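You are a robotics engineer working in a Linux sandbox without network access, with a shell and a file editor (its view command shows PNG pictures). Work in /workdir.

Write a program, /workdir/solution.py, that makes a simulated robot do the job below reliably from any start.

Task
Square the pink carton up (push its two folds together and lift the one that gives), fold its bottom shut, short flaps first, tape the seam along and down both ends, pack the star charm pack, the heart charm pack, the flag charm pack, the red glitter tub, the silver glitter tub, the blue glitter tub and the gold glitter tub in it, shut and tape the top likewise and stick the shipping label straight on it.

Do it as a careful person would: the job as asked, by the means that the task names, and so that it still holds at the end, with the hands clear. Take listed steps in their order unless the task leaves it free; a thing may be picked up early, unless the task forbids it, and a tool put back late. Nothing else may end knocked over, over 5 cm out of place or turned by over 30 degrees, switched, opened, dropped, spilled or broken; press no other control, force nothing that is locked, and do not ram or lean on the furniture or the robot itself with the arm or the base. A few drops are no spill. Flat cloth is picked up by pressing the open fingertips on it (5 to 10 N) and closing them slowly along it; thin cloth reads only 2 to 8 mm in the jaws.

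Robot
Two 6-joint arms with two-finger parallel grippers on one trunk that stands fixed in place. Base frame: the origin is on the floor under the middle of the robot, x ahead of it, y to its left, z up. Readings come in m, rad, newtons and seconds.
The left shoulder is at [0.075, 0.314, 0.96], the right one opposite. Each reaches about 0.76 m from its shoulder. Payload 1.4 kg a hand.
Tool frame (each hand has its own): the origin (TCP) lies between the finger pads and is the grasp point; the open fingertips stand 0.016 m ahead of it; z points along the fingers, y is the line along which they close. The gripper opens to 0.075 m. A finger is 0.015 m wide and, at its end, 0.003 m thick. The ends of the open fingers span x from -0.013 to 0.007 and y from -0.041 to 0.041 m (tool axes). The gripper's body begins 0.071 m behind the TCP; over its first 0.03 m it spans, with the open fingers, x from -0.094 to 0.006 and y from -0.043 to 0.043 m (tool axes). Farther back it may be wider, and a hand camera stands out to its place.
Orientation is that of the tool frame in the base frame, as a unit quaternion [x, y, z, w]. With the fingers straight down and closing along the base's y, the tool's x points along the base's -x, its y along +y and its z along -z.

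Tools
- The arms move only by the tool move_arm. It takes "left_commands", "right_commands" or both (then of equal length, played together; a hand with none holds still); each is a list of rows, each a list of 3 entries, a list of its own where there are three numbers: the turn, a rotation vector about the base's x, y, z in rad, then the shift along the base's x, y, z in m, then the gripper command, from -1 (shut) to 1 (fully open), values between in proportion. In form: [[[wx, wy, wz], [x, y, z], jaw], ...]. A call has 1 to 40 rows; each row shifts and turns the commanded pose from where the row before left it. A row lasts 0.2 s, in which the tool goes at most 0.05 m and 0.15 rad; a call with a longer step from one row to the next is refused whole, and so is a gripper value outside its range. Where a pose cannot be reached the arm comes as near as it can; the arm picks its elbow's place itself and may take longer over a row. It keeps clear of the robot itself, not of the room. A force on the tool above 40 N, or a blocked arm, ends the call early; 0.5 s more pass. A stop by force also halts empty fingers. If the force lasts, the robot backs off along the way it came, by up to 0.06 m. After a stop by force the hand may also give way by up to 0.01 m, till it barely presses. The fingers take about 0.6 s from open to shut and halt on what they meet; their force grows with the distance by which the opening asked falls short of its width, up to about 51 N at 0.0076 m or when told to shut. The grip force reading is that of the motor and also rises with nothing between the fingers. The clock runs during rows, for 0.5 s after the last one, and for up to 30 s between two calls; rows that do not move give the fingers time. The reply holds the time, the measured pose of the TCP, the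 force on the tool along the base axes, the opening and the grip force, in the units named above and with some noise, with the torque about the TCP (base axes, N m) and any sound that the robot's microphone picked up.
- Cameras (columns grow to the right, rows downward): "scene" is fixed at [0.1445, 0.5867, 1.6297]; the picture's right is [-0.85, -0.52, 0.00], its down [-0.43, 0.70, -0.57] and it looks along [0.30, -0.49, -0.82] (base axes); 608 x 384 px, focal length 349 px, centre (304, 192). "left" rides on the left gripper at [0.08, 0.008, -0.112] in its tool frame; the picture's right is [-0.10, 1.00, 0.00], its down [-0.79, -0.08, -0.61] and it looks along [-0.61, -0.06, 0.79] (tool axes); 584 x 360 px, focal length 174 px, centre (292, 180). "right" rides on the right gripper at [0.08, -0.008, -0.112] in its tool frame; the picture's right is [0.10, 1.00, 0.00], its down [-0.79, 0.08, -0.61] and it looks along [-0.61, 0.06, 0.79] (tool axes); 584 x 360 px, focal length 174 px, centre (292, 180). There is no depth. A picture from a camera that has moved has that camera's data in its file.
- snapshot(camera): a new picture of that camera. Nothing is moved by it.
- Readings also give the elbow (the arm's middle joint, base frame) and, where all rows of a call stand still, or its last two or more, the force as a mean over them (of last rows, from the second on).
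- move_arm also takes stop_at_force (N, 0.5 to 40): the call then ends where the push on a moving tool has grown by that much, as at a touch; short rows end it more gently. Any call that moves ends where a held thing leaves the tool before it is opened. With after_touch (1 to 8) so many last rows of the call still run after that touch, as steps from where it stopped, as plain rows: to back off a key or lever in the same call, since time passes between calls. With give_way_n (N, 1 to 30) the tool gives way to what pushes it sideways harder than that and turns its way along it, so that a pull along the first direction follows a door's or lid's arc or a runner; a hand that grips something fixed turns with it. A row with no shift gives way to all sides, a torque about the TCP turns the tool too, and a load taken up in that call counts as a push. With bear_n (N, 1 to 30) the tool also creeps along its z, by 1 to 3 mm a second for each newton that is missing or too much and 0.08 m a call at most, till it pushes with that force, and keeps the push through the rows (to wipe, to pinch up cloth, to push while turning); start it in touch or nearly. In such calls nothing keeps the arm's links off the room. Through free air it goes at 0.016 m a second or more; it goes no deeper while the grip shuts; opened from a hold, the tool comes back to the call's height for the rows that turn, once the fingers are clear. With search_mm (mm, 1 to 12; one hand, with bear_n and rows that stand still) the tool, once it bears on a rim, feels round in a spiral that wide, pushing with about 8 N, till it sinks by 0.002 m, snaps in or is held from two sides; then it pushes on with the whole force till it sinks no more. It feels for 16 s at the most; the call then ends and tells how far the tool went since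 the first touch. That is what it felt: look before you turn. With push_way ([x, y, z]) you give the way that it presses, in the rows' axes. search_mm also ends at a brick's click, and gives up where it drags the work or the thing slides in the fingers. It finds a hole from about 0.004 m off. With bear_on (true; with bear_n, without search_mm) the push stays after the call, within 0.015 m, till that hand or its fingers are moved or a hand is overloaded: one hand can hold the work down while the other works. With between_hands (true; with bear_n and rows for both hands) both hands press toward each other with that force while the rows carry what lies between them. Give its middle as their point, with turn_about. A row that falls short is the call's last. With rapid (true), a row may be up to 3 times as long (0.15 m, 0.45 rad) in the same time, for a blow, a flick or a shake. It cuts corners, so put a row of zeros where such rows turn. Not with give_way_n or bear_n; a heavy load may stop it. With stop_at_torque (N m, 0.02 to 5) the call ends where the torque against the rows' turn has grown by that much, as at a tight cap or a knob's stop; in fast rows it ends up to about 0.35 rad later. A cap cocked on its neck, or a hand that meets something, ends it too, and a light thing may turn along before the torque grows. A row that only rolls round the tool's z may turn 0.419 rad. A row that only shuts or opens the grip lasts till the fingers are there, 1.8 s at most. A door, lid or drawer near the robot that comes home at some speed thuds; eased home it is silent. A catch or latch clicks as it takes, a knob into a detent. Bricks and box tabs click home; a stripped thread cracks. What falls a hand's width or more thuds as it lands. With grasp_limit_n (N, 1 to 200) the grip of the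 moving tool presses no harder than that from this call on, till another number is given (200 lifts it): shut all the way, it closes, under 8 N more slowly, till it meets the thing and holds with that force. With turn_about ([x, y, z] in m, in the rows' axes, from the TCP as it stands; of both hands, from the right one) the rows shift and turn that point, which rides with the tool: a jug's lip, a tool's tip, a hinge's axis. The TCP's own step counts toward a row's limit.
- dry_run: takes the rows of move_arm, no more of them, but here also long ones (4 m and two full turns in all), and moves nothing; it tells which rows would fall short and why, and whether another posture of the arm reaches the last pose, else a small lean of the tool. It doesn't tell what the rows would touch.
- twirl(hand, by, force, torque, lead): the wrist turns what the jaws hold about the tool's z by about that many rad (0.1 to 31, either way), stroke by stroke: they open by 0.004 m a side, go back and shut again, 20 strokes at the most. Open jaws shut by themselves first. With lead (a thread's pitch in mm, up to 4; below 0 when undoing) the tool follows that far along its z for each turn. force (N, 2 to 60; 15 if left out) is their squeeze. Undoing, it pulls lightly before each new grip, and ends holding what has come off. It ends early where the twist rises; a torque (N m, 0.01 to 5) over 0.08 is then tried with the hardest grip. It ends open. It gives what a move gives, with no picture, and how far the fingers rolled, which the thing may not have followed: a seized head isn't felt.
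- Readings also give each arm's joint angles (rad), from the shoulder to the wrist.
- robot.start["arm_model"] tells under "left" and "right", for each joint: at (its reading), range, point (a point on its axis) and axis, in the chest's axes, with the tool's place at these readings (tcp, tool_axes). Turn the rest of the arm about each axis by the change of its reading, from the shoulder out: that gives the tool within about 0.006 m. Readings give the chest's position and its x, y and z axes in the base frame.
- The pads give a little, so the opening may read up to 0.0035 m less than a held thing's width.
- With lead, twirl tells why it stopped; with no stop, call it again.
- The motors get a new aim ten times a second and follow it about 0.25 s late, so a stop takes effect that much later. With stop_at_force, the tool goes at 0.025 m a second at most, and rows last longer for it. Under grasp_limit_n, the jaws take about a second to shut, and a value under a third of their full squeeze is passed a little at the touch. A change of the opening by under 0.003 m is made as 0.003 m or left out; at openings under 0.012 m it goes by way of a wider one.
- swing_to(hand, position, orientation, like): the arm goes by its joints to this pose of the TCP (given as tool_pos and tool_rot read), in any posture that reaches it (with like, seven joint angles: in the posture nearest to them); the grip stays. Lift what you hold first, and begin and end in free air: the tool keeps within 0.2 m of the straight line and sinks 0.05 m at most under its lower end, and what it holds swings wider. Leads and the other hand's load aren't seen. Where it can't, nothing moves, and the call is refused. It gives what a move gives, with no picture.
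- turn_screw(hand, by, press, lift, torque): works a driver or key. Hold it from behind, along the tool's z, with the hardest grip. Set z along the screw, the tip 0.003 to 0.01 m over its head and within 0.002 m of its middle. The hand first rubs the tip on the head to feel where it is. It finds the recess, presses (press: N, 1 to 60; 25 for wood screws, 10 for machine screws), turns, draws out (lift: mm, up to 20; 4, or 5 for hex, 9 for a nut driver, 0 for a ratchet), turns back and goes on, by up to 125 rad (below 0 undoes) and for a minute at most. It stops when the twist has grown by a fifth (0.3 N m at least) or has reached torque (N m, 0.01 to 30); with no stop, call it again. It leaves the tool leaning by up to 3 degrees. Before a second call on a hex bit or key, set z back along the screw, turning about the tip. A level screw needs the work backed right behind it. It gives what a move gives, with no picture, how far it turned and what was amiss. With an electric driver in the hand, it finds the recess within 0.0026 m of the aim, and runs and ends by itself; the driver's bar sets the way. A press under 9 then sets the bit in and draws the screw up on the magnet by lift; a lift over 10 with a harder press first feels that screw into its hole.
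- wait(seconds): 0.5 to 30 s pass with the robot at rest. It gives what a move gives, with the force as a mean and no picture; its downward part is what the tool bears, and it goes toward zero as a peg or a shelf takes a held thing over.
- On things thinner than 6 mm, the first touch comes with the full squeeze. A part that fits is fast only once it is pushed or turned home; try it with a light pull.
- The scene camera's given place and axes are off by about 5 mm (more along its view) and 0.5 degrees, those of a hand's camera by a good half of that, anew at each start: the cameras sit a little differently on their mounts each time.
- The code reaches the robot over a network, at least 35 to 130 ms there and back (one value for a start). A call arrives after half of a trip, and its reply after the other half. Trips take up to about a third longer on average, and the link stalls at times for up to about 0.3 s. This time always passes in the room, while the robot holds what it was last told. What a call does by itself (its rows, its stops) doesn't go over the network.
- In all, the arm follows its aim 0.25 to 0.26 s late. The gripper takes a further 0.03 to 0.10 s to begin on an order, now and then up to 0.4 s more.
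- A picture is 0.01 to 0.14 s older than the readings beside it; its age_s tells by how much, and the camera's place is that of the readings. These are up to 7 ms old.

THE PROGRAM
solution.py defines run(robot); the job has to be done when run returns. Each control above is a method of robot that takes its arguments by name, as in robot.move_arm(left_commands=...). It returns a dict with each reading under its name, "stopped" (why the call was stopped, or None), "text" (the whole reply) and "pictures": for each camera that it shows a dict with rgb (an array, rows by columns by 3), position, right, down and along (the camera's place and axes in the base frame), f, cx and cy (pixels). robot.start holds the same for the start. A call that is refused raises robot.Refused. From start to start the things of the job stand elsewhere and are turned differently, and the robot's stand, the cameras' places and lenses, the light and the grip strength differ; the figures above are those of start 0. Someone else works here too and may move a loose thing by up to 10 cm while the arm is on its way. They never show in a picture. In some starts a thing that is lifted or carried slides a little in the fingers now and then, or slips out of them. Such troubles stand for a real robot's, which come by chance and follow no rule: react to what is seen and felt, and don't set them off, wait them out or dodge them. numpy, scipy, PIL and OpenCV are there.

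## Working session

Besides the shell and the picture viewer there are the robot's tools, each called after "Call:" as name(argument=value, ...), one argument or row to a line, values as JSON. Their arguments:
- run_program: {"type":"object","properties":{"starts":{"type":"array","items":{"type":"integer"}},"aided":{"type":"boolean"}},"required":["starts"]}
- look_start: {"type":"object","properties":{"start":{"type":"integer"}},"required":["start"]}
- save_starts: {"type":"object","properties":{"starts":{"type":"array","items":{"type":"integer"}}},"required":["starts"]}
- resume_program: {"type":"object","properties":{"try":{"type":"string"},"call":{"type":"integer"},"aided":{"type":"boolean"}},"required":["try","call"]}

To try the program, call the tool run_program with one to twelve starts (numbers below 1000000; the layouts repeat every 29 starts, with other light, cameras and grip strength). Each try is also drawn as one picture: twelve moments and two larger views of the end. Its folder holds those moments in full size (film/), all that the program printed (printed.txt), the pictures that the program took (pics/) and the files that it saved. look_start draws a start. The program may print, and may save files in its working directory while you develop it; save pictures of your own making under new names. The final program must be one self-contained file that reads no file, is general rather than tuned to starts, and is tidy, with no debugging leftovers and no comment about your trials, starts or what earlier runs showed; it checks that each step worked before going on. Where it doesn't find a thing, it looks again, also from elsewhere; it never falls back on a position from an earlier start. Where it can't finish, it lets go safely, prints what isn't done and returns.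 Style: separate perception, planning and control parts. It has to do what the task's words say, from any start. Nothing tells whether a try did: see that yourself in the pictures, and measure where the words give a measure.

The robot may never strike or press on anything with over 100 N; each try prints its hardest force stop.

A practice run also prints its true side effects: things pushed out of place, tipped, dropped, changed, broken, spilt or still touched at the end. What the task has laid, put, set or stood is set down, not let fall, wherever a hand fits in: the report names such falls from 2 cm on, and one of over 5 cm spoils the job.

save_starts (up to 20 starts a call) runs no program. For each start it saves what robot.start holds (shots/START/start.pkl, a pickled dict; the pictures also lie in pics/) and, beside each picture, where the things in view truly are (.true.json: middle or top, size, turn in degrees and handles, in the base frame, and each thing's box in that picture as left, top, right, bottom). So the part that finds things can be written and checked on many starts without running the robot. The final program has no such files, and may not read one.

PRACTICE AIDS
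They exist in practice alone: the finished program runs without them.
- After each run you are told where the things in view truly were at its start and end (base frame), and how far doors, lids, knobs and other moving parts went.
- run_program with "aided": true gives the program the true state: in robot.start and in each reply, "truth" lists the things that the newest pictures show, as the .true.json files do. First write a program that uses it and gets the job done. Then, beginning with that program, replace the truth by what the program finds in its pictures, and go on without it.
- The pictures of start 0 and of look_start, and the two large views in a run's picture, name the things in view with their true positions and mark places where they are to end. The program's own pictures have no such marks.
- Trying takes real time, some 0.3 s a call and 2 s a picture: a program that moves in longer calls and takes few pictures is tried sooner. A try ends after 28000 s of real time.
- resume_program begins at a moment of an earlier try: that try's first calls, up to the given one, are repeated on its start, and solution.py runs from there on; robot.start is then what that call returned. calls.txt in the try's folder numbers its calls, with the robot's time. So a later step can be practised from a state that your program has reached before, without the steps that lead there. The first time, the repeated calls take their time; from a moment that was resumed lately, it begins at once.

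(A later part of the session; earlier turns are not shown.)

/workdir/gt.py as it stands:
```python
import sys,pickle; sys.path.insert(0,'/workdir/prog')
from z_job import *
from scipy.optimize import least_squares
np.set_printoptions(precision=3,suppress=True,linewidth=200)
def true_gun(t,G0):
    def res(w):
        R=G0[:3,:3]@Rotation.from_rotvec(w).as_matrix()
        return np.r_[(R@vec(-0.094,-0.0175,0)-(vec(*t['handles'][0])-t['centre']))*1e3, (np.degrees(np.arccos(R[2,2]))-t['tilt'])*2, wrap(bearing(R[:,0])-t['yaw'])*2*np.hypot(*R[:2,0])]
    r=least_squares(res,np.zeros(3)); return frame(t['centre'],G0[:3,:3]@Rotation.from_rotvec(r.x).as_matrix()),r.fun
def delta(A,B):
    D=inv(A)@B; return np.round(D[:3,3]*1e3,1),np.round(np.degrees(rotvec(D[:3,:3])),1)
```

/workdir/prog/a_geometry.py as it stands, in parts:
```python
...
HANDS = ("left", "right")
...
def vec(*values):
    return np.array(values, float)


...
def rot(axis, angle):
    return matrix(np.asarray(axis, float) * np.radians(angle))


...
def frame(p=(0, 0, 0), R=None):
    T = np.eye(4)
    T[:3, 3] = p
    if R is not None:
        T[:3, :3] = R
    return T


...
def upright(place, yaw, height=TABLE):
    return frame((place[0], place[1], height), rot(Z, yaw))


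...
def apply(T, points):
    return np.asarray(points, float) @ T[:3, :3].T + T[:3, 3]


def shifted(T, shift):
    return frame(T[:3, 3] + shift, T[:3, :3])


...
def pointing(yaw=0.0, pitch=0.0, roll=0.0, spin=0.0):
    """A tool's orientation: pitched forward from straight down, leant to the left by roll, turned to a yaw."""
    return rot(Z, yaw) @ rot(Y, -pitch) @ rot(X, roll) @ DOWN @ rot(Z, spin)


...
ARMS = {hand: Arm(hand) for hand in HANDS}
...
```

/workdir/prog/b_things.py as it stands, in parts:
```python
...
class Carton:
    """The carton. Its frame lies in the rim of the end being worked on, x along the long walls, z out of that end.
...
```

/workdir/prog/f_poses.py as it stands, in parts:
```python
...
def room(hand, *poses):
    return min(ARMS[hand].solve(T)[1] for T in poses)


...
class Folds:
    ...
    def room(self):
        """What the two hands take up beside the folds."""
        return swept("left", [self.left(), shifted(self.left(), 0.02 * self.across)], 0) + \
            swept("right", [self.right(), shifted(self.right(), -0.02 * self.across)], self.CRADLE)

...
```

Call:
resume_program(
  try="048_start10",
  call=398,
  aided=true,
)

```text
start 10: the program ran to its end; ended at 527 s after 88 calls; force stops 0; side effects: none; picture: runs/049_start10/film.png
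truly, at the start (base frame, m): pink carton middle [0.525, -0.135, 0.742], turned -90.0 degrees; star charm pack middle [0.608, 0.064, 0.753], turned 97.0 degrees; pink carton inside top [0.48, -0.135, 0.818], turned -90.0 degrees; heart charm pack middle [0.48, 0.141, 0.753], turned 152.0 degrees; flag charm pack middle [0.499, 0.049, 0.753], turned 60.0 degrees; red glitter tub middle [0.576, 0.169, 0.758], turned -143.0 degrees; silver glitter tub middle [0.391, 0.151, 0.758], turned -126.0 degrees; blue glitter tub middle [0.662, 0.222, 0.758], turned -32.0 degrees; gold glitter tub middle [0.388, 0.042, 0.758], turned 94.0 degrees; shipping label middle [0.673, 0.12, 0.815], turned -90.0 degrees; pink carton left bottom flap middle [0.44, -0.1, 0.748], turned to 0.0 degrees (shut 90.0, open 0.0); pink carton front bottom flap middle [0.436, -0.135, 0.742], turned to 0.0 degrees (shut 90.0, open 0.0); pink carton back bottom flap middle [0.436, -0.285, 0.751], turned to 0.0 degrees (shut 90.0, open 0.0); ball of twine middle [0.5, 0.35, 0.775], turned 40.0 degrees; pink carton left wall middle [0.525, -0.1, 0.748], turned to 2.0 degrees (shut 90.0, open 0.0); pink carton right bottom flap middle [0.44, -0.32, 0.744], turned to -0.0 degrees (shut 90.0, open 0.0)
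truly, at the end (base frame, m): pink carton middle [0.583, -0.153, 0.793], turned -85.0 degrees; pink carton inside top [0.507, -0.159, 0.748], turned -85.0 degrees; heart charm pack middle [0.483, 0.187, 0.753], turned 153.0 degrees; flag charm pack middle [0.409, 0.246, 0.753], turned 60.0 degrees; silver glitter tub middle [0.391, 0.151, 0.758], turned -126.0 degrees; shipping label middle [0.673, 0.12, 0.815], turned -90.0 degrees; pink carton left top flap middle [0.498, -0.051, 0.877], turned to -0.0 degrees (shut 90.0, open 0.0); pink carton right top flap middle [0.516, -0.273, 0.877], turned to 0.0 degrees (shut 90.0, open 0.0); pink carton back top flap middle [0.42, -0.172, 0.88], turned to -16.4 degrees (shut 90.0, open 0.0); pink carton left wall middle [0.498, -0.051, 0.792], turned to 87.8 degrees (shut 90.0, open 0.0); pink carton front top flap middle [0.583, -0.153, 0.881], turned to 1.1 degrees (shut 90.0, open 0.0); pink carton right wall middle [0.516, -0.273, 0.792], turned to 87.8 degrees (shut 90.0, open 0.0); pink carton back wall middle [0.431, -0.171, 0.792], turned to 92.2 degrees (shut 90.0, open 0.0); pink carton left bottom flap middle [0.502, -0.088, 0.746], turned to 89.8 degrees (shut 90.0, open 0.0); pink carton right bottom flap middle [0.512, -0.236, 0.746], turned to 89.8 degrees (shut 90.0, open 0.0); pink carton back bottom flap middle [0.469, -0.168, 0.742], turned to 89.9 degrees (shut 90.0, open 0.0)
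truly, parts that move: pink carton left bottom flap turns from 90 (shut) to 0 (open) degrees: 0 at the start, 0 to 90 on the way, 89.8 at the end; pink carton front bottom flap turns from 90 (shut) to 0 (open) degrees: 0 at the start, 0 to 90.3 on the way, 90.2 at the end; pink carton back bottom flap turns from 90 (shut) to 0 (open) degrees: 0 at the start, 0 to 90.3 on the way, 89.9 at the end; pink carton left wall turns from 90 (shut) to 0 (open) degrees: 2 at the start, 2 to 87.8 on the way, 87.8 at the end; pink carton right bottom flap turns from 90 (shut) to 0 (open) degrees: -0 at the start, -0 to 90 on the way, 89.8 at the end; pink carton right wall turns from 90 (shut) to 0 (open) degrees: 87.9 at the start, 87.8 to 87.9 on the way, 87.8 at the end; pink carton back wall turns from 90 (shut) to 0 (open) degrees: 92.1 at the start, 92.1 to 92.2 on the way, 92.2 at the end; pink carton back top flap turns from 90 (shut) to 0 (open) degrees: 0.4 at the start, -41.4 to 0.4 on the way, -16.4 at the end
                                                                                                                                                                                                                                                                                                                                                                                                                                                                                                                                                                                                                                                                                                                                                                                                                                                                                                                                                                                                                                                                                                                                                                                                                                                                                                                                                                                                                              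                                                                                                                                                                                                                                                                                                                                                                                                                                                                                                                                                                                                                                                                                                                                                                                                                                                                                                                                                                                                                                                                                                                                                                    .
```

```bash
cd /workdir && sed 's/ [flrb]bf=[0-9]*//g; s/ [lrb]w=[0-9]*//g; s/ w0//g' runs/049_start10/printed.txt | cut -c1-150 | grep -v "^ *\.$" | grep -v "close\|stand:"
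```

```text
   carton [1, 2, 3] (524,-133) y-23 l2 f(93,92,90,90) a0.74 n247 err(0,-2,1) -0.5 | C(556,-61,866) y157 t90
[452] lead:25 l(497,-23,908) e(-4,-5,3) F(5,9,1) r(435,-189,913) e(3,1,2) F(-9,-10,0) | C(557,-60,866) y157 t90
[454] lead:25 l(511,-30,909) e(4,0,3) F(1,13,2) r(429,-184,913) e(12,-3,2) F(0,-12,0) | C(568,-72,866) y149 t90
[455] lead:25 l(523,-46,909) e(5,0,3) F(2,14,4) r(409,-178,912) e(10,-4,0) F(-2,-11,3) | C(569,-99,866) y136 t90
[457] lead:25 l(527,-62,909) e(2,-1,2) F(3,11,4) r(387,-166,911) e(-1,2,0) F(-5,-8,3) | C(560,-124,866) y122 t90
[460] part:36 l(562,-41,969) e(3,-1,2) F(-8,3,-1) r(358,-192,972) e(3,-2,0) F(0,0,-2) | C(558,-125,866) y122 t90
   carton [4, 5, 6] (492,-165) y-58 l2 f(90,90,90,90) a0.87 n303 err(1,-2,1) -0.3 | C(558,-125,866) y122 t90
== 11 turn the carton round: t=466.1 call 421
   carton [7, 8, 9] (491,-163) y-58 l2 f(91,90,90,90) a0.73 n190 err(0,0,1) -0.3 | C(558,-125,866) y122 t90
[474] lead:25 l(415,-67,892) e(1,-3,6) F(-8,14,5) r(546,-275,888) e(2,3,1) F(11,-12,-2) |
[475] lead:25 l(439,-52,892) e(7,5,6) F(-5,10,6) r(528,-281,885) e(-2,2,-2) F(8,-13,0) |
[477] lead:25 l(460,-47,888) e(4,0,2) F(-7,15,6) r(509,-287,886) e(-2,1,-1) F(6,-12,0) |
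[478] lead:25 l(477,-44,889) e(2,-2,2) F(-6,16,5) r(494,-287,886) e(-2,2,-1) F(3,-13,0) | C(578,-162,867) y94 t90
[479] lead:25 l(468,-44,900) e(-7,-2,-11) F(-2,11,-4) r(498,-287,914) e(2,2,2) F(2,-10,-3) |
[481] lead:25 l(452,-45,922) e(2,-1,-2) F(-1,9,-4) r(477,-289,932) e(6,2,8) F(-3,-9,0) |
[482] lead:25 l(427,-49,933) e(-1,-2,2) F(-6,13,-2) r(452,-293,933) e(2,1,2) F(-4,-9,-1) |
[484] lead:25 l(405,-49,926) e(-2,0,0) F(-6,14,-2) r(427,-294,928) e(-2,1,1) F(-3,-9,-1) |
[485] lead:25 l(401,-47,910) e(-6,1,1) F(0,11,3) r(423,-293,911) e(-6,3,2) F(0,-11,1) |
[487] lead:25 l(431,-48,896) e(-7,-2,0) F(1,9,2) r(456,-293,894) e(-3,0,-2) F(-5,-8,0) |
[489] lead:25 l(464,-46,872) e(-6,-3,-1) F(-6,12,-1) r(487,-291,872) e(-3,-1,-1) F(-4,-8,0) |
[490] lead:25 l(492,-43,846) e(-2,-2,1) F(-2,9,2) r(513,-287,845) e(-2,1,-1) F(-3,-8,1) | C(500,-165,754) y96 t5
[492] lead:25 l(500,-40,831) e(-1,1,-2) F(-4,10,1) r(520,-284,837) e(-2,4,3) F(-1,-11,6) | C(502,-164,743) y95 t1
[494] part:36 l(499,0,890) e(2,0,-3) F(-1,-1,-3) r(527,-327,890) e(2,1,-4) F(1,0,-2) | C(502,-165,742) y95 t0
   carton [10, 11, 12] (501,-165) y-86 l-2 f(-1,1,0,0) a0.82 n257 err(-1,0,0) -0.8 | C(502,-165,742) y95 t0
== 12 lay it on its side: t=498.7 call 462
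   carton [13, 14] (502,-163) y-86 l-2 f(-1,1,0,0) a0.87 n193 err(0,2,0) -0.9 | C(502,-165,742) y95 t0
[508] grip:28 r(412,-161,942) e(13,6,11) F(1,0,0) w3 | C(508,-162,743) y93 t2 btf=-41
[519] let_go:34 r(412,-173,907) e(2,0,2) F(2,1,1) w38 | C(583,-153,793) y-85 t90 btf=-16
[520] let_go:35 r(403,-173,944) e(4,1,0) F(0,0,-2) w38 | C(583,-153,793) y-85 t90 btf=-16
   carton [15, 16, 17] (506,-163) y-86 l-2 f(5,-13,0,0) a0.81 n238 err(-1,-1,0) -0.6 | C(583,-153,793) y-85 t90 btf=-16
     left=2     right=-16     near=-2     far=-0== 13 stand it upright: t=527.2 call 486
                                                                                                                                                      
```

View /workdir/runs/049_start10/film.png

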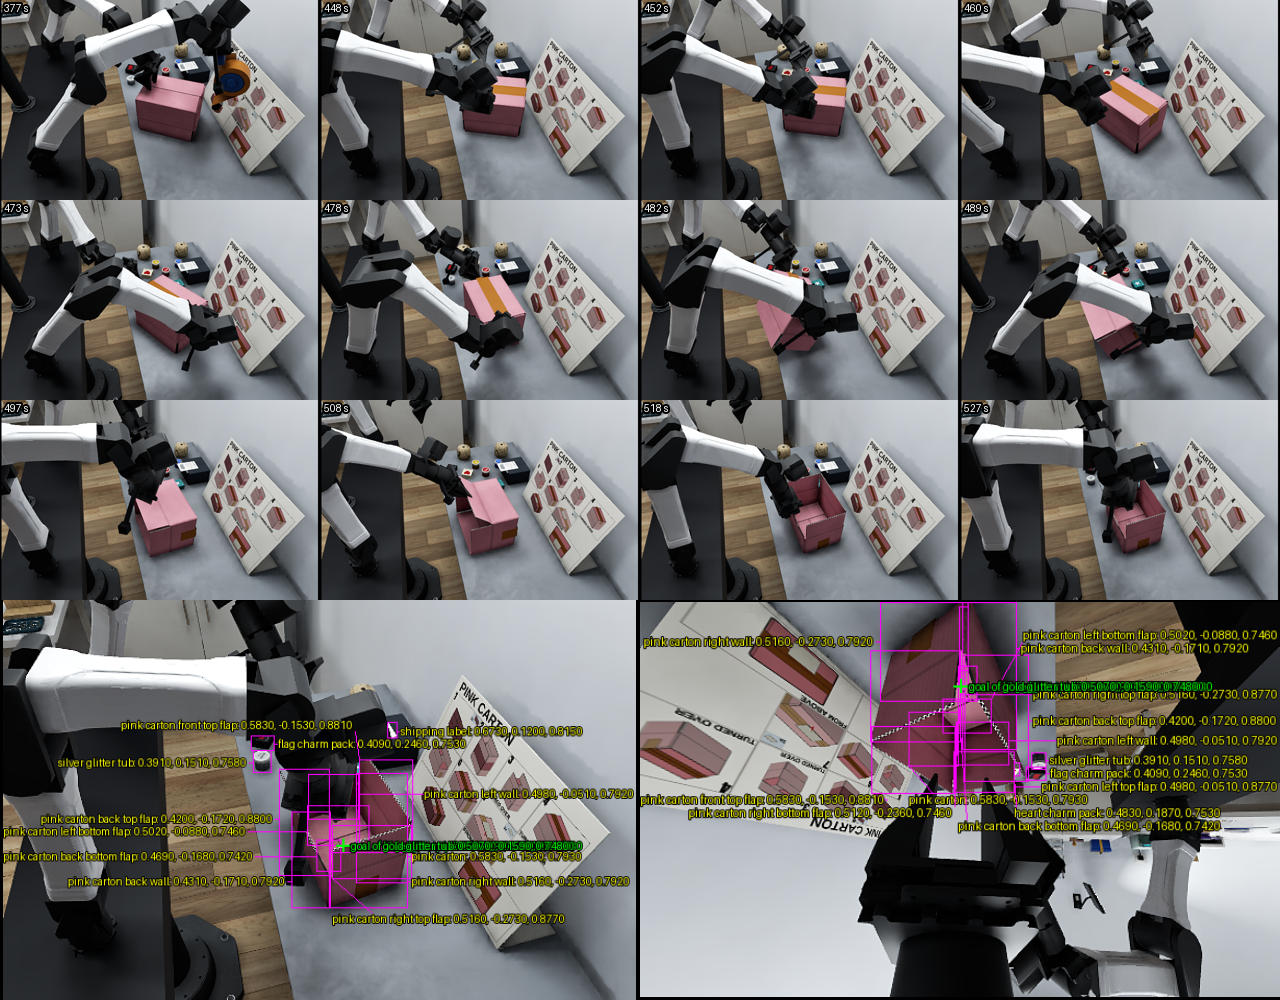

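```bash
cd /workdir && cat > t37.py <<'E'
from gt import *
a=ARMS['left']; print([ (k,np.round(getattr(a,k),2)) for k in ('low','high') if hasattr(a,k)] or [k for k in a.__dict__])
def place(c,x,y,lean,roll):
    s=np.sign(x) or 1
    R=rot(Z,c.yaw)@rot(X,roll)@pointing(180 if s>0 else 0,-lean)
    return frame(apply(upright(c.place,c.yaw),(x,y,0.007+0.0225+0.004)),R)
for hand in HANDS:
 for yaw in (-85,-70,-55,-100):
  for xy in ((0.40,-0.12),(0.445,-0.165),(0.445,-0.09),(0.485,-0.1),(0.485,-0.04),(0.5,-0.165)):
    c=Carton(vec(*xy),yaw,floored=True); out=[]
    for x,y,lean,roll in ((-0.056,-0.019,22,3),(0.056,-0.019,22,3),(-0.001,-0.019,0,3),(0.001,-0.019,0,3),(-0.08,0.035,25,14),(0.08,0.035,25,14),(-0.03,0.035,18,14),(0.03,0.035,18,14)):
        T=place(c,x,y,lean,roll); out.append(room(hand,T,shifted(T,0.19*Z)))
    if yaw==-85 or max(out)>0: print(hand,yaw,xy,np.round(out,2))
E
python3 t37.py; sed -n 124,168p prog/a_geometry.py
```

```text
['sign', 'base']
left -85 (0.4, -0.12) [-0.87 -0.5  -0.74 -0.49 -0.82 -0.42 -1.03 -0.38]
left -85 (0.445, -0.165) [-1.44 -0.49 -1.28 -0.66 -1.38 -0.47 -1.61 -0.38]
left -85 (0.445, -0.09) [-0.89 -0.4  -0.76 -0.38 -0.85 -0.33 -1.04 -0.28]
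left -85 (0.485, -0.1) [-1.18 -0.36 -1.04 -0.5  -1.15 -0.34 -1.34 -0.25]
left -85 (0.485, -0.04) [-0.79 -0.27 -0.68 -0.25 -0.77 -0.22 -0.94 -0.16]
left -85 (0.5, -0.165) [-1.75 -0.65 -1.58 -0.96 -1.71 -0.78 -1.93 -0.66]
left -100 (0.485, -0.04) [-0.63  0.02 -0.57 -0.25 -0.64 -0.16 -0.78 -0.11]
right -85 (0.4, -0.12) [0.17 0.12 0.17 0.25 0.16 0.31 0.25 0.28]
right -85 (0.445, -0.165) [0.33 0.16 0.27 0.22 0.3  0.36 0.39 0.31]
right -85 (0.445, -0.09) [ 0.14 -0.03  0.15  0.12  0.13  0.15  0.22  0.09]
right -85 (0.485, -0.1) [ 0.2  -0.13  0.13 -0.01  0.19  0.04  0.27 -0.11]
right -85 (0.485, -0.04) [ 0.07 -0.26  0.03 -0.22  0.08 -0.27  0.15 -0.39]
right -85 (0.5, -0.165) [0.32 0.03 0.15 0.08 0.34 0.22 0.41 0.15]
right -70 (0.4, -0.12) [0.41 0.26 0.29 0.27 0.43 0.48 0.52 0.42]
right -70 (0.445, -0.165) [0.29 0.31 0.25 0.25 0.52 0.53 0.45 0.46]
right -70 (0.445, -0.09) [0.33 0.14 0.2  0.16 0.4  0.35 0.48 0.29]
right -70 (0.485, -0.1) [0.22 0.08 0.1  0.07 0.42 0.28 0.34 0.2 ]
right -70 (0.485, -0.04) [ 0.19 -0.1  -0.02 -0.12  0.34 -0.14  0.29 -0.22]
right -70 (0.5, -0.165) [0.15 0.22 0.11 0.13 0.35 0.43 0.28 0.35]
right -55 (0.4, -0.12) [0.27 0.4  0.28 0.29 0.49 0.44 0.43 0.53]
right -55 (0.445, -0.165) [0.14 0.31 0.22 0.27 0.35 0.28 0.3  0.37]
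right -55 (0.445, -0.09) [0.17 0.31 0.17 0.2  0.38 0.44 0.31 0.45]
right -55 (0.485, -0.1) [0.02 0.27 0.05 0.11 0.21 0.38 0.13 0.4 ]
right -55 (0.485, -0.04) [-0.05  0.07 -0.12 -0.06  0.1   0.25 -0.13  0.15]
right -55 (0.5, -0.165) [-0.05  0.25  0.06  0.16  0.14  0.23  0.04  0.31]
right -100 (0.4, -0.12) [-0.14 -0.   -0.12  0.21 -0.1   0.14 -0.02  0.12]
right -100 (0.445, -0.165) [0.03 0.01 0.04 0.19 0.04 0.18 0.12 0.14]
right -100 (0.445, -0.09) [-0.16 -0.2  -0.14  0.06 -0.12 -0.05 -0.05 -0.18]
right -100 (0.485, -0.1) [-0.1  -0.13 -0.08 -0.14 -0.07 -0.13  0.   -0.27]
right -100 (0.5, -0.165) [ 0.06 -0.18  0.08  0.01  0.07 -0.01  0.15 -0.12]
class Arm:
    """Closed-form kinematics of one arm; joint values as the robot reads them, without the fixed third."""

    LOW = vec(-2.583, -1.536, 0.035, -1.536, 0.035, -2.059)
    HIGH = vec(3.019, 2.059, 3.054, 1.536, 3.107, 2.059)
    UPPER, FORE, FORE_TILT = 0.264, np.hypot(0.245, 0.06), np.arctan2(0.06, 0.245)
    WRIST, TCP = 0.074, vec(0.044, 0.0, 0.1663)
    STIFFNESS = vec(320, 320, 320, 16, 14, 10.5)
    FLEX = vec(0, 0, 0, 0.009, 0.011, 0.018)
    EFFORT = vec(7, 7, 7, 2.2, 1.8, 0.8)
    AHEAD = np.array([[0.0, 0, 1], [0, 1, 0], [-1, 0, 0]])

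    def __init__(self, hand):
        self.sign = -SIDE[hand]
        self.base = vec(0.06, 0.3 * SIDE[hand], 0.96)

    def links(self, q):
        """Shoulder, elbow, wrist pitch and wrist centre points, and the tool's pose."""
        R = matrix(Z * self.sign * q[0])
        shoulder = self.base + R @ (0.02 * X)
        R = R @ matrix(Y * q[1])
        elbow = shoulder + R @ (self.UPPER * Z)
        R = R @ matrix(Y * (q[2] - np.pi / 2))
        pitch = elbow + R @ vec(0.245, 0, 0.06)
        R = R @ matrix(Y * q[3])
        centre = pitch + R @ (self.WRIST * X)
        R = R @ matrix(Z * self.sign * (np.pi / 2 - q[4])) @ matrix(X * self.sign * q[5]) @ self.AHEAD
        return shoulder, elbow, pitch, centre, frame(centre + R @ self.TCP, R)

    def pose(self, q):
        return self.links(q)[-1]

    def jacobian(self, q):
        shoulder, elbow, pitch, centre, T = self.links(q)
        level = vec(-np.sin(self.sign * q[0]), np.cos(q[0]), 0)
        wrist = np.cross(level, unit(centre - pitch))
        pivots = np.array([self.base, shoulder, elbow, pitch, centre, centre])
        turns = np.array([self.sign * Z, level, level, level, self.sign * wrist, self.sign * T[:3, 2]])
        return np.hstack([np.cross(turns, T[:3, 3] - pivots), turns]).T

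    def torques(self, q, point, force):
        """The joint torques of a force at a point of the tool."""
        return self.jacobian(q).T @ np.r_[force, np.cross(self.pose(q)[:3, :3] @ point, force)]

    def sag(self, q):
```

```bash
cd /workdir; wc -l prog/*.py; cat solution.py; cat dev.py
```

```text
   217 prog/a_geometry.py
   202 prog/b_things.py
   271 prog/c_sight.py
   184 prog/d_finders.py
    47 prog/e_routes.py
   399 prog/f_poses.py
   202 prog/g_rig.py
   104 prog/h_eyes.py
   201 prog/i_carry.py
   160 prog/j_folds.py
    79 prog/k_tape.py
    69 prog/l_turn.py
    43 prog/z_job.py
  2178 total
import sys; sys.path.insert(0,'/workdir')
from dev import *
def run(robot):
    d=Dev(robot,verbose=('round','side','upright'),peek=('round','side','upright'))
    s=d.job.eyes.scene; s.carton=s.carton.folded(left=90,right=90)
    d.run()
"""development harness: logging, checkpoints, resume"""
import sys,os,glob,pickle,time,traceback,json
sys.path.insert(0,'/workdir/prog')
from z_job import *
import z_job,h_eyes,d_finders
np.set_printoptions(precision=3,suppress=True,linewidth=220)
I=lambda v,k=1:'('+','.join(str(int(round(x*k))) for x in v)+')'
def startno(): return int(os.getcwd().split('start')[-1].split('_')[0])
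class Proxy:
    def __init__(s,robot): s.r=robot; s.start=robot.start; s.Refused=robot.Refused; s.n=0; s.truth={}; s.fresh={}; s.note(robot.start); s.after=None
    def note(s,reply):
        for t in reply.get('truth') or []: s.truth[t['name']]=t; s.fresh[t['name']]=t
    def __getattr__(s,name):
        def call(**k):
            s.n+=1; reply=getattr(s.r,name)(**k)
            if name=='snapshot': s.note(reply)
            else:
                s.fresh={}
                ex={k:v for k,v in reply.items() if v and ('reach' in k or not k.startswith(('left','right','chest','time','text','truth','pictures','stops so far')))}
                if ex: print('      !',str(ex)[:170])
            return reply
        return call
def told(T):
    o=[]
    for k,t in T.items():
        if k=='pink carton': o.append(f"C{I(t['centre'],1e3)} y{t['yaw']:.0f} t{t['tilt']}")
        elif 'carton' in k and abs(t.get('now',0))>2.5: o.append(''.join(w[0] for w in k.split()[2:])+f"={t['now']:.0f}")
    return ' '.join(sorted(o))
def carton_error(c,T):
    f=T.get('pink carton')
    if not f: return ''
    ws=[w.mean(0) for w in c.parts()[:2]]; e=min((w-f['centre'] for w in ws),key=np.linalg.norm)
    return f"err{I(e,1e3)} {wrap(c.yaw-f['yaw'],180):.1f}"
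def show(c): return f"{I(c.place,1e3)} y{c.yaw:.0f} l{c.lean:.0f} f{I(c.flaps)}"
class Dev:
    def __init__(s,robot,verbose=(),peek=()):
        s.robot=Proxy(robot); s.verbose,s.peek=verbose,peek; s.step=''; s.done=[]; s.k=0; s.saved=[]
        state=None
        if robot.start['time']>0.5:
            for f in sorted(glob.glob(f'/workdir/runs/*_start{startno()}*/ck_*.pkl')):
                t=float(f.split('_')[-1][:-4])
                if abs(t-robot.start['time'])<0.4:
                    c=pickle.load(open(f,'rb'))
                    if all(gap(c['read'][h],read_pose(robot.start,h))[0]<0.002 for h in HANDS): state=c
            if not state: raise SystemExit('no checkpoint')
            s.robot.start=dict(robot.start,pictures=state['pictures']); s.robot.n=state['n']; s.done=state['done']; s.robot.truth=state['truth']
        s.pictures={h:{k:v for k,v in p.items() if k!='rgb'} for h,p in s.robot.start['pictures'].items()}
        s.job=job=Job(s.robot)
        if state:
            job.rig.hands=state['hands']; job.eyes.optics=state['optics']; job.eyes.scene=state['scene']
            for name,d in state['own'].items(): (job if name=='job' else getattr(job,name)).__dict__.update(d)
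        s.hook()
    def log(s,tag):
        rig=s.job.rig; t=f"[{rig.now['time']:.0f}] {tag}"
        for h in s.moved:
            t+=f" {h[0]}{I(rig.pose(h)[:3,3],1e3)} e{I(rig.lag(h),1e3)} F{I(rig.now[h+'_contact_force'])} w{rig.opening(h)*1e3:.0f}"
        g=s.robot.fresh.get('blue tape gun'); H=s.job.gunner.held
        if g and H is not None:
            G=rig.pose('right')@inv(H); t+=f" G{I(G[:3,3]-g['centre'],1e3)} R{I(apply(inv(s.job.eyes.scene.carton.frame())@G,Gun.ROLLER),1e3)}"
            import gt; Gt=gt.true_gun(g,G)[0]; t+=f" dG{I(gt.delta(G,Gt)[1])} Rt{I(apply(inv(s.job.eyes.scene.carton.frame())@Gt,Gun.ROLLER),1e3)}"
        print(t,'|',told(s.robot.fresh),flush=True)
    def hook(s):
        rig,eyes=s.job.rig,s.job.eyes; move,view=rig.move,eyes.view
        def match(names): return any(n in s.step for n in names)
        def moved(legs,**k):
            fr=sys._getframe(1); name=fr.f_code.co_name
            if name=='track': fr=fr.f_back
            tag=f'{fr.f_code.co_name}:{fr.f_lineno}'; s.moved=list(legs)
            try: move(legs,**k)
            finally:
                if name!='travel' and match(s.peek): s.robot.snapshot(camera='scene')
                if name!='travel' and match(s.verbose): s.log(tag)
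        rig.move=moved
        def viewed(camera,*a):
            v=view(camera,*a); s.k+=1
            if s.step!='find the things' or os.path.exists('/workdir/KEEP_SURVEY'):
                w=copy.copy(v); w.rgb=np.uint8(v.rgb.clip(0,255)); w.clear=np.uint8(v.clear); w.truth=dict(s.robot.fresh); w.step=s.step; w.index=s.k; v.index=s.k
                pickle.dump(w,open(f'v{s.k:03d}.pkl','wb'))
            return v
        eyes.view=viewed
        ids=lambda V:[getattr(v,'index',0) for v in V]
        def fc(views,guess,*a):
            c,fit=d_finders.fit_carton(views,guess,*a); pickle.dump((guess,a,c),open(f'fit{ids(views)[0]:03d}.pkl','wb'))
            print(f"   carton {ids(views)} {show(c)} a{fit.agreement:.2f} n{fit.count} {carton_error(c,s.robot.fresh)} | {told(s.robot.fresh)}"); return c,fit
        def ft(views,kind,*a):
            th,sc=d_finders.find_thing(views,kind,*a); t=s.robot.fresh.get(kind.name)
            print(f"   {kind.name} {ids(views)[:3]} {I(th.place,1e3)} s{sc:.2f}",t and f"err{I(th.place-t['centre'][:2],1e3)} {wrap(th.yaw-t['yaw'],90) if kind.symmetry else 0:.0f} z{t['centre'][2]} t{t.get('tilt')}"); return th,sc
        def fg(views,guess,**k):
            G,fit=d_finders.fit_gun(views,guess,**k); t=s.robot.fresh.get('blue tape gun')
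            print(f"   gun {ids(views)} {I(G[:3,3],1e3)} y{bearing(G[:,0]):.0f} d{I((inv(guess)@G)[:3,3],1e3)}{I(np.degrees(rotvec((inv(guess)@G)[:3,:3])))} a{fit.agreement:.2f} n{fit.count}",t and f"err{I(G[:3,3]-t['centre'],1e3)} {wrap(bearing(G[:,0])-t['yaw']):.1f}"); return G,fit
        def fa(views,c,side):
            a=d_finders.flap_angle(views,c,side); print(f'     {side}={a:.0f}',end=''); return a
        for m in list(sys.modules.values()):
            if getattr(m,'__file__',None) and '/prog/' in m.__file__ and os.path.basename(m.__file__)>='h':
                m.fit_carton,m.find_thing,m.fit_gun,m.flap_angle=fc,ft,fg,fa
    def checkpoint(s):
        job=s.job; job.rig.now=s.robot.wait(seconds=0.5); t=job.rig.now['time']
        plain=lambda o:{k:v for k,v in o.__dict__.items() if not isinstance(v,(Rig,Eyes,Worker)) and not callable(v)}
        own={k:plain(v) for k,v in job.__dict__.items() if isinstance(v,Worker)}; own['job']=plain(job)
        pickle.dump(dict(n=s.robot.n,done=s.done,hands=job.rig.hands,optics=job.eyes.optics,scene=job.eyes.scene,own=own,pictures=s.pictures,truth=s.robot.truth,
                         read={h:read_pose(job.rig.now,h) for h in HANDS}),open(f'ck_{len(s.done):02d}_{t:.2f}.pkl','wb'))
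        print(f'== {len(s.done)} {s.step}: t={t:.1f} call {s.robot.n}',flush=True)
    def run(s,last=None,steps=None):
        try:
            for words,step in steps or s.job.steps():
                if words in s.done: continue
                s.step=words
                s.job.persist(step) if hasattr(s.job,'persist') else step()
                s.done.append(words); s.checkpoint()
                if last and last in words: break
        except Trouble as e: print('TROUBLE',s.step,':',e,'@',[f'{f.name}:{f.lineno}' for f in traceback.extract_tb(e.__traceback__)][1:5]); s.robot.snapshot(camera='scene'); print(told(s.robot.fresh))
        except Exception: traceback.print_exc(file=sys.stdout)
        print(' '*2600+'.')
```

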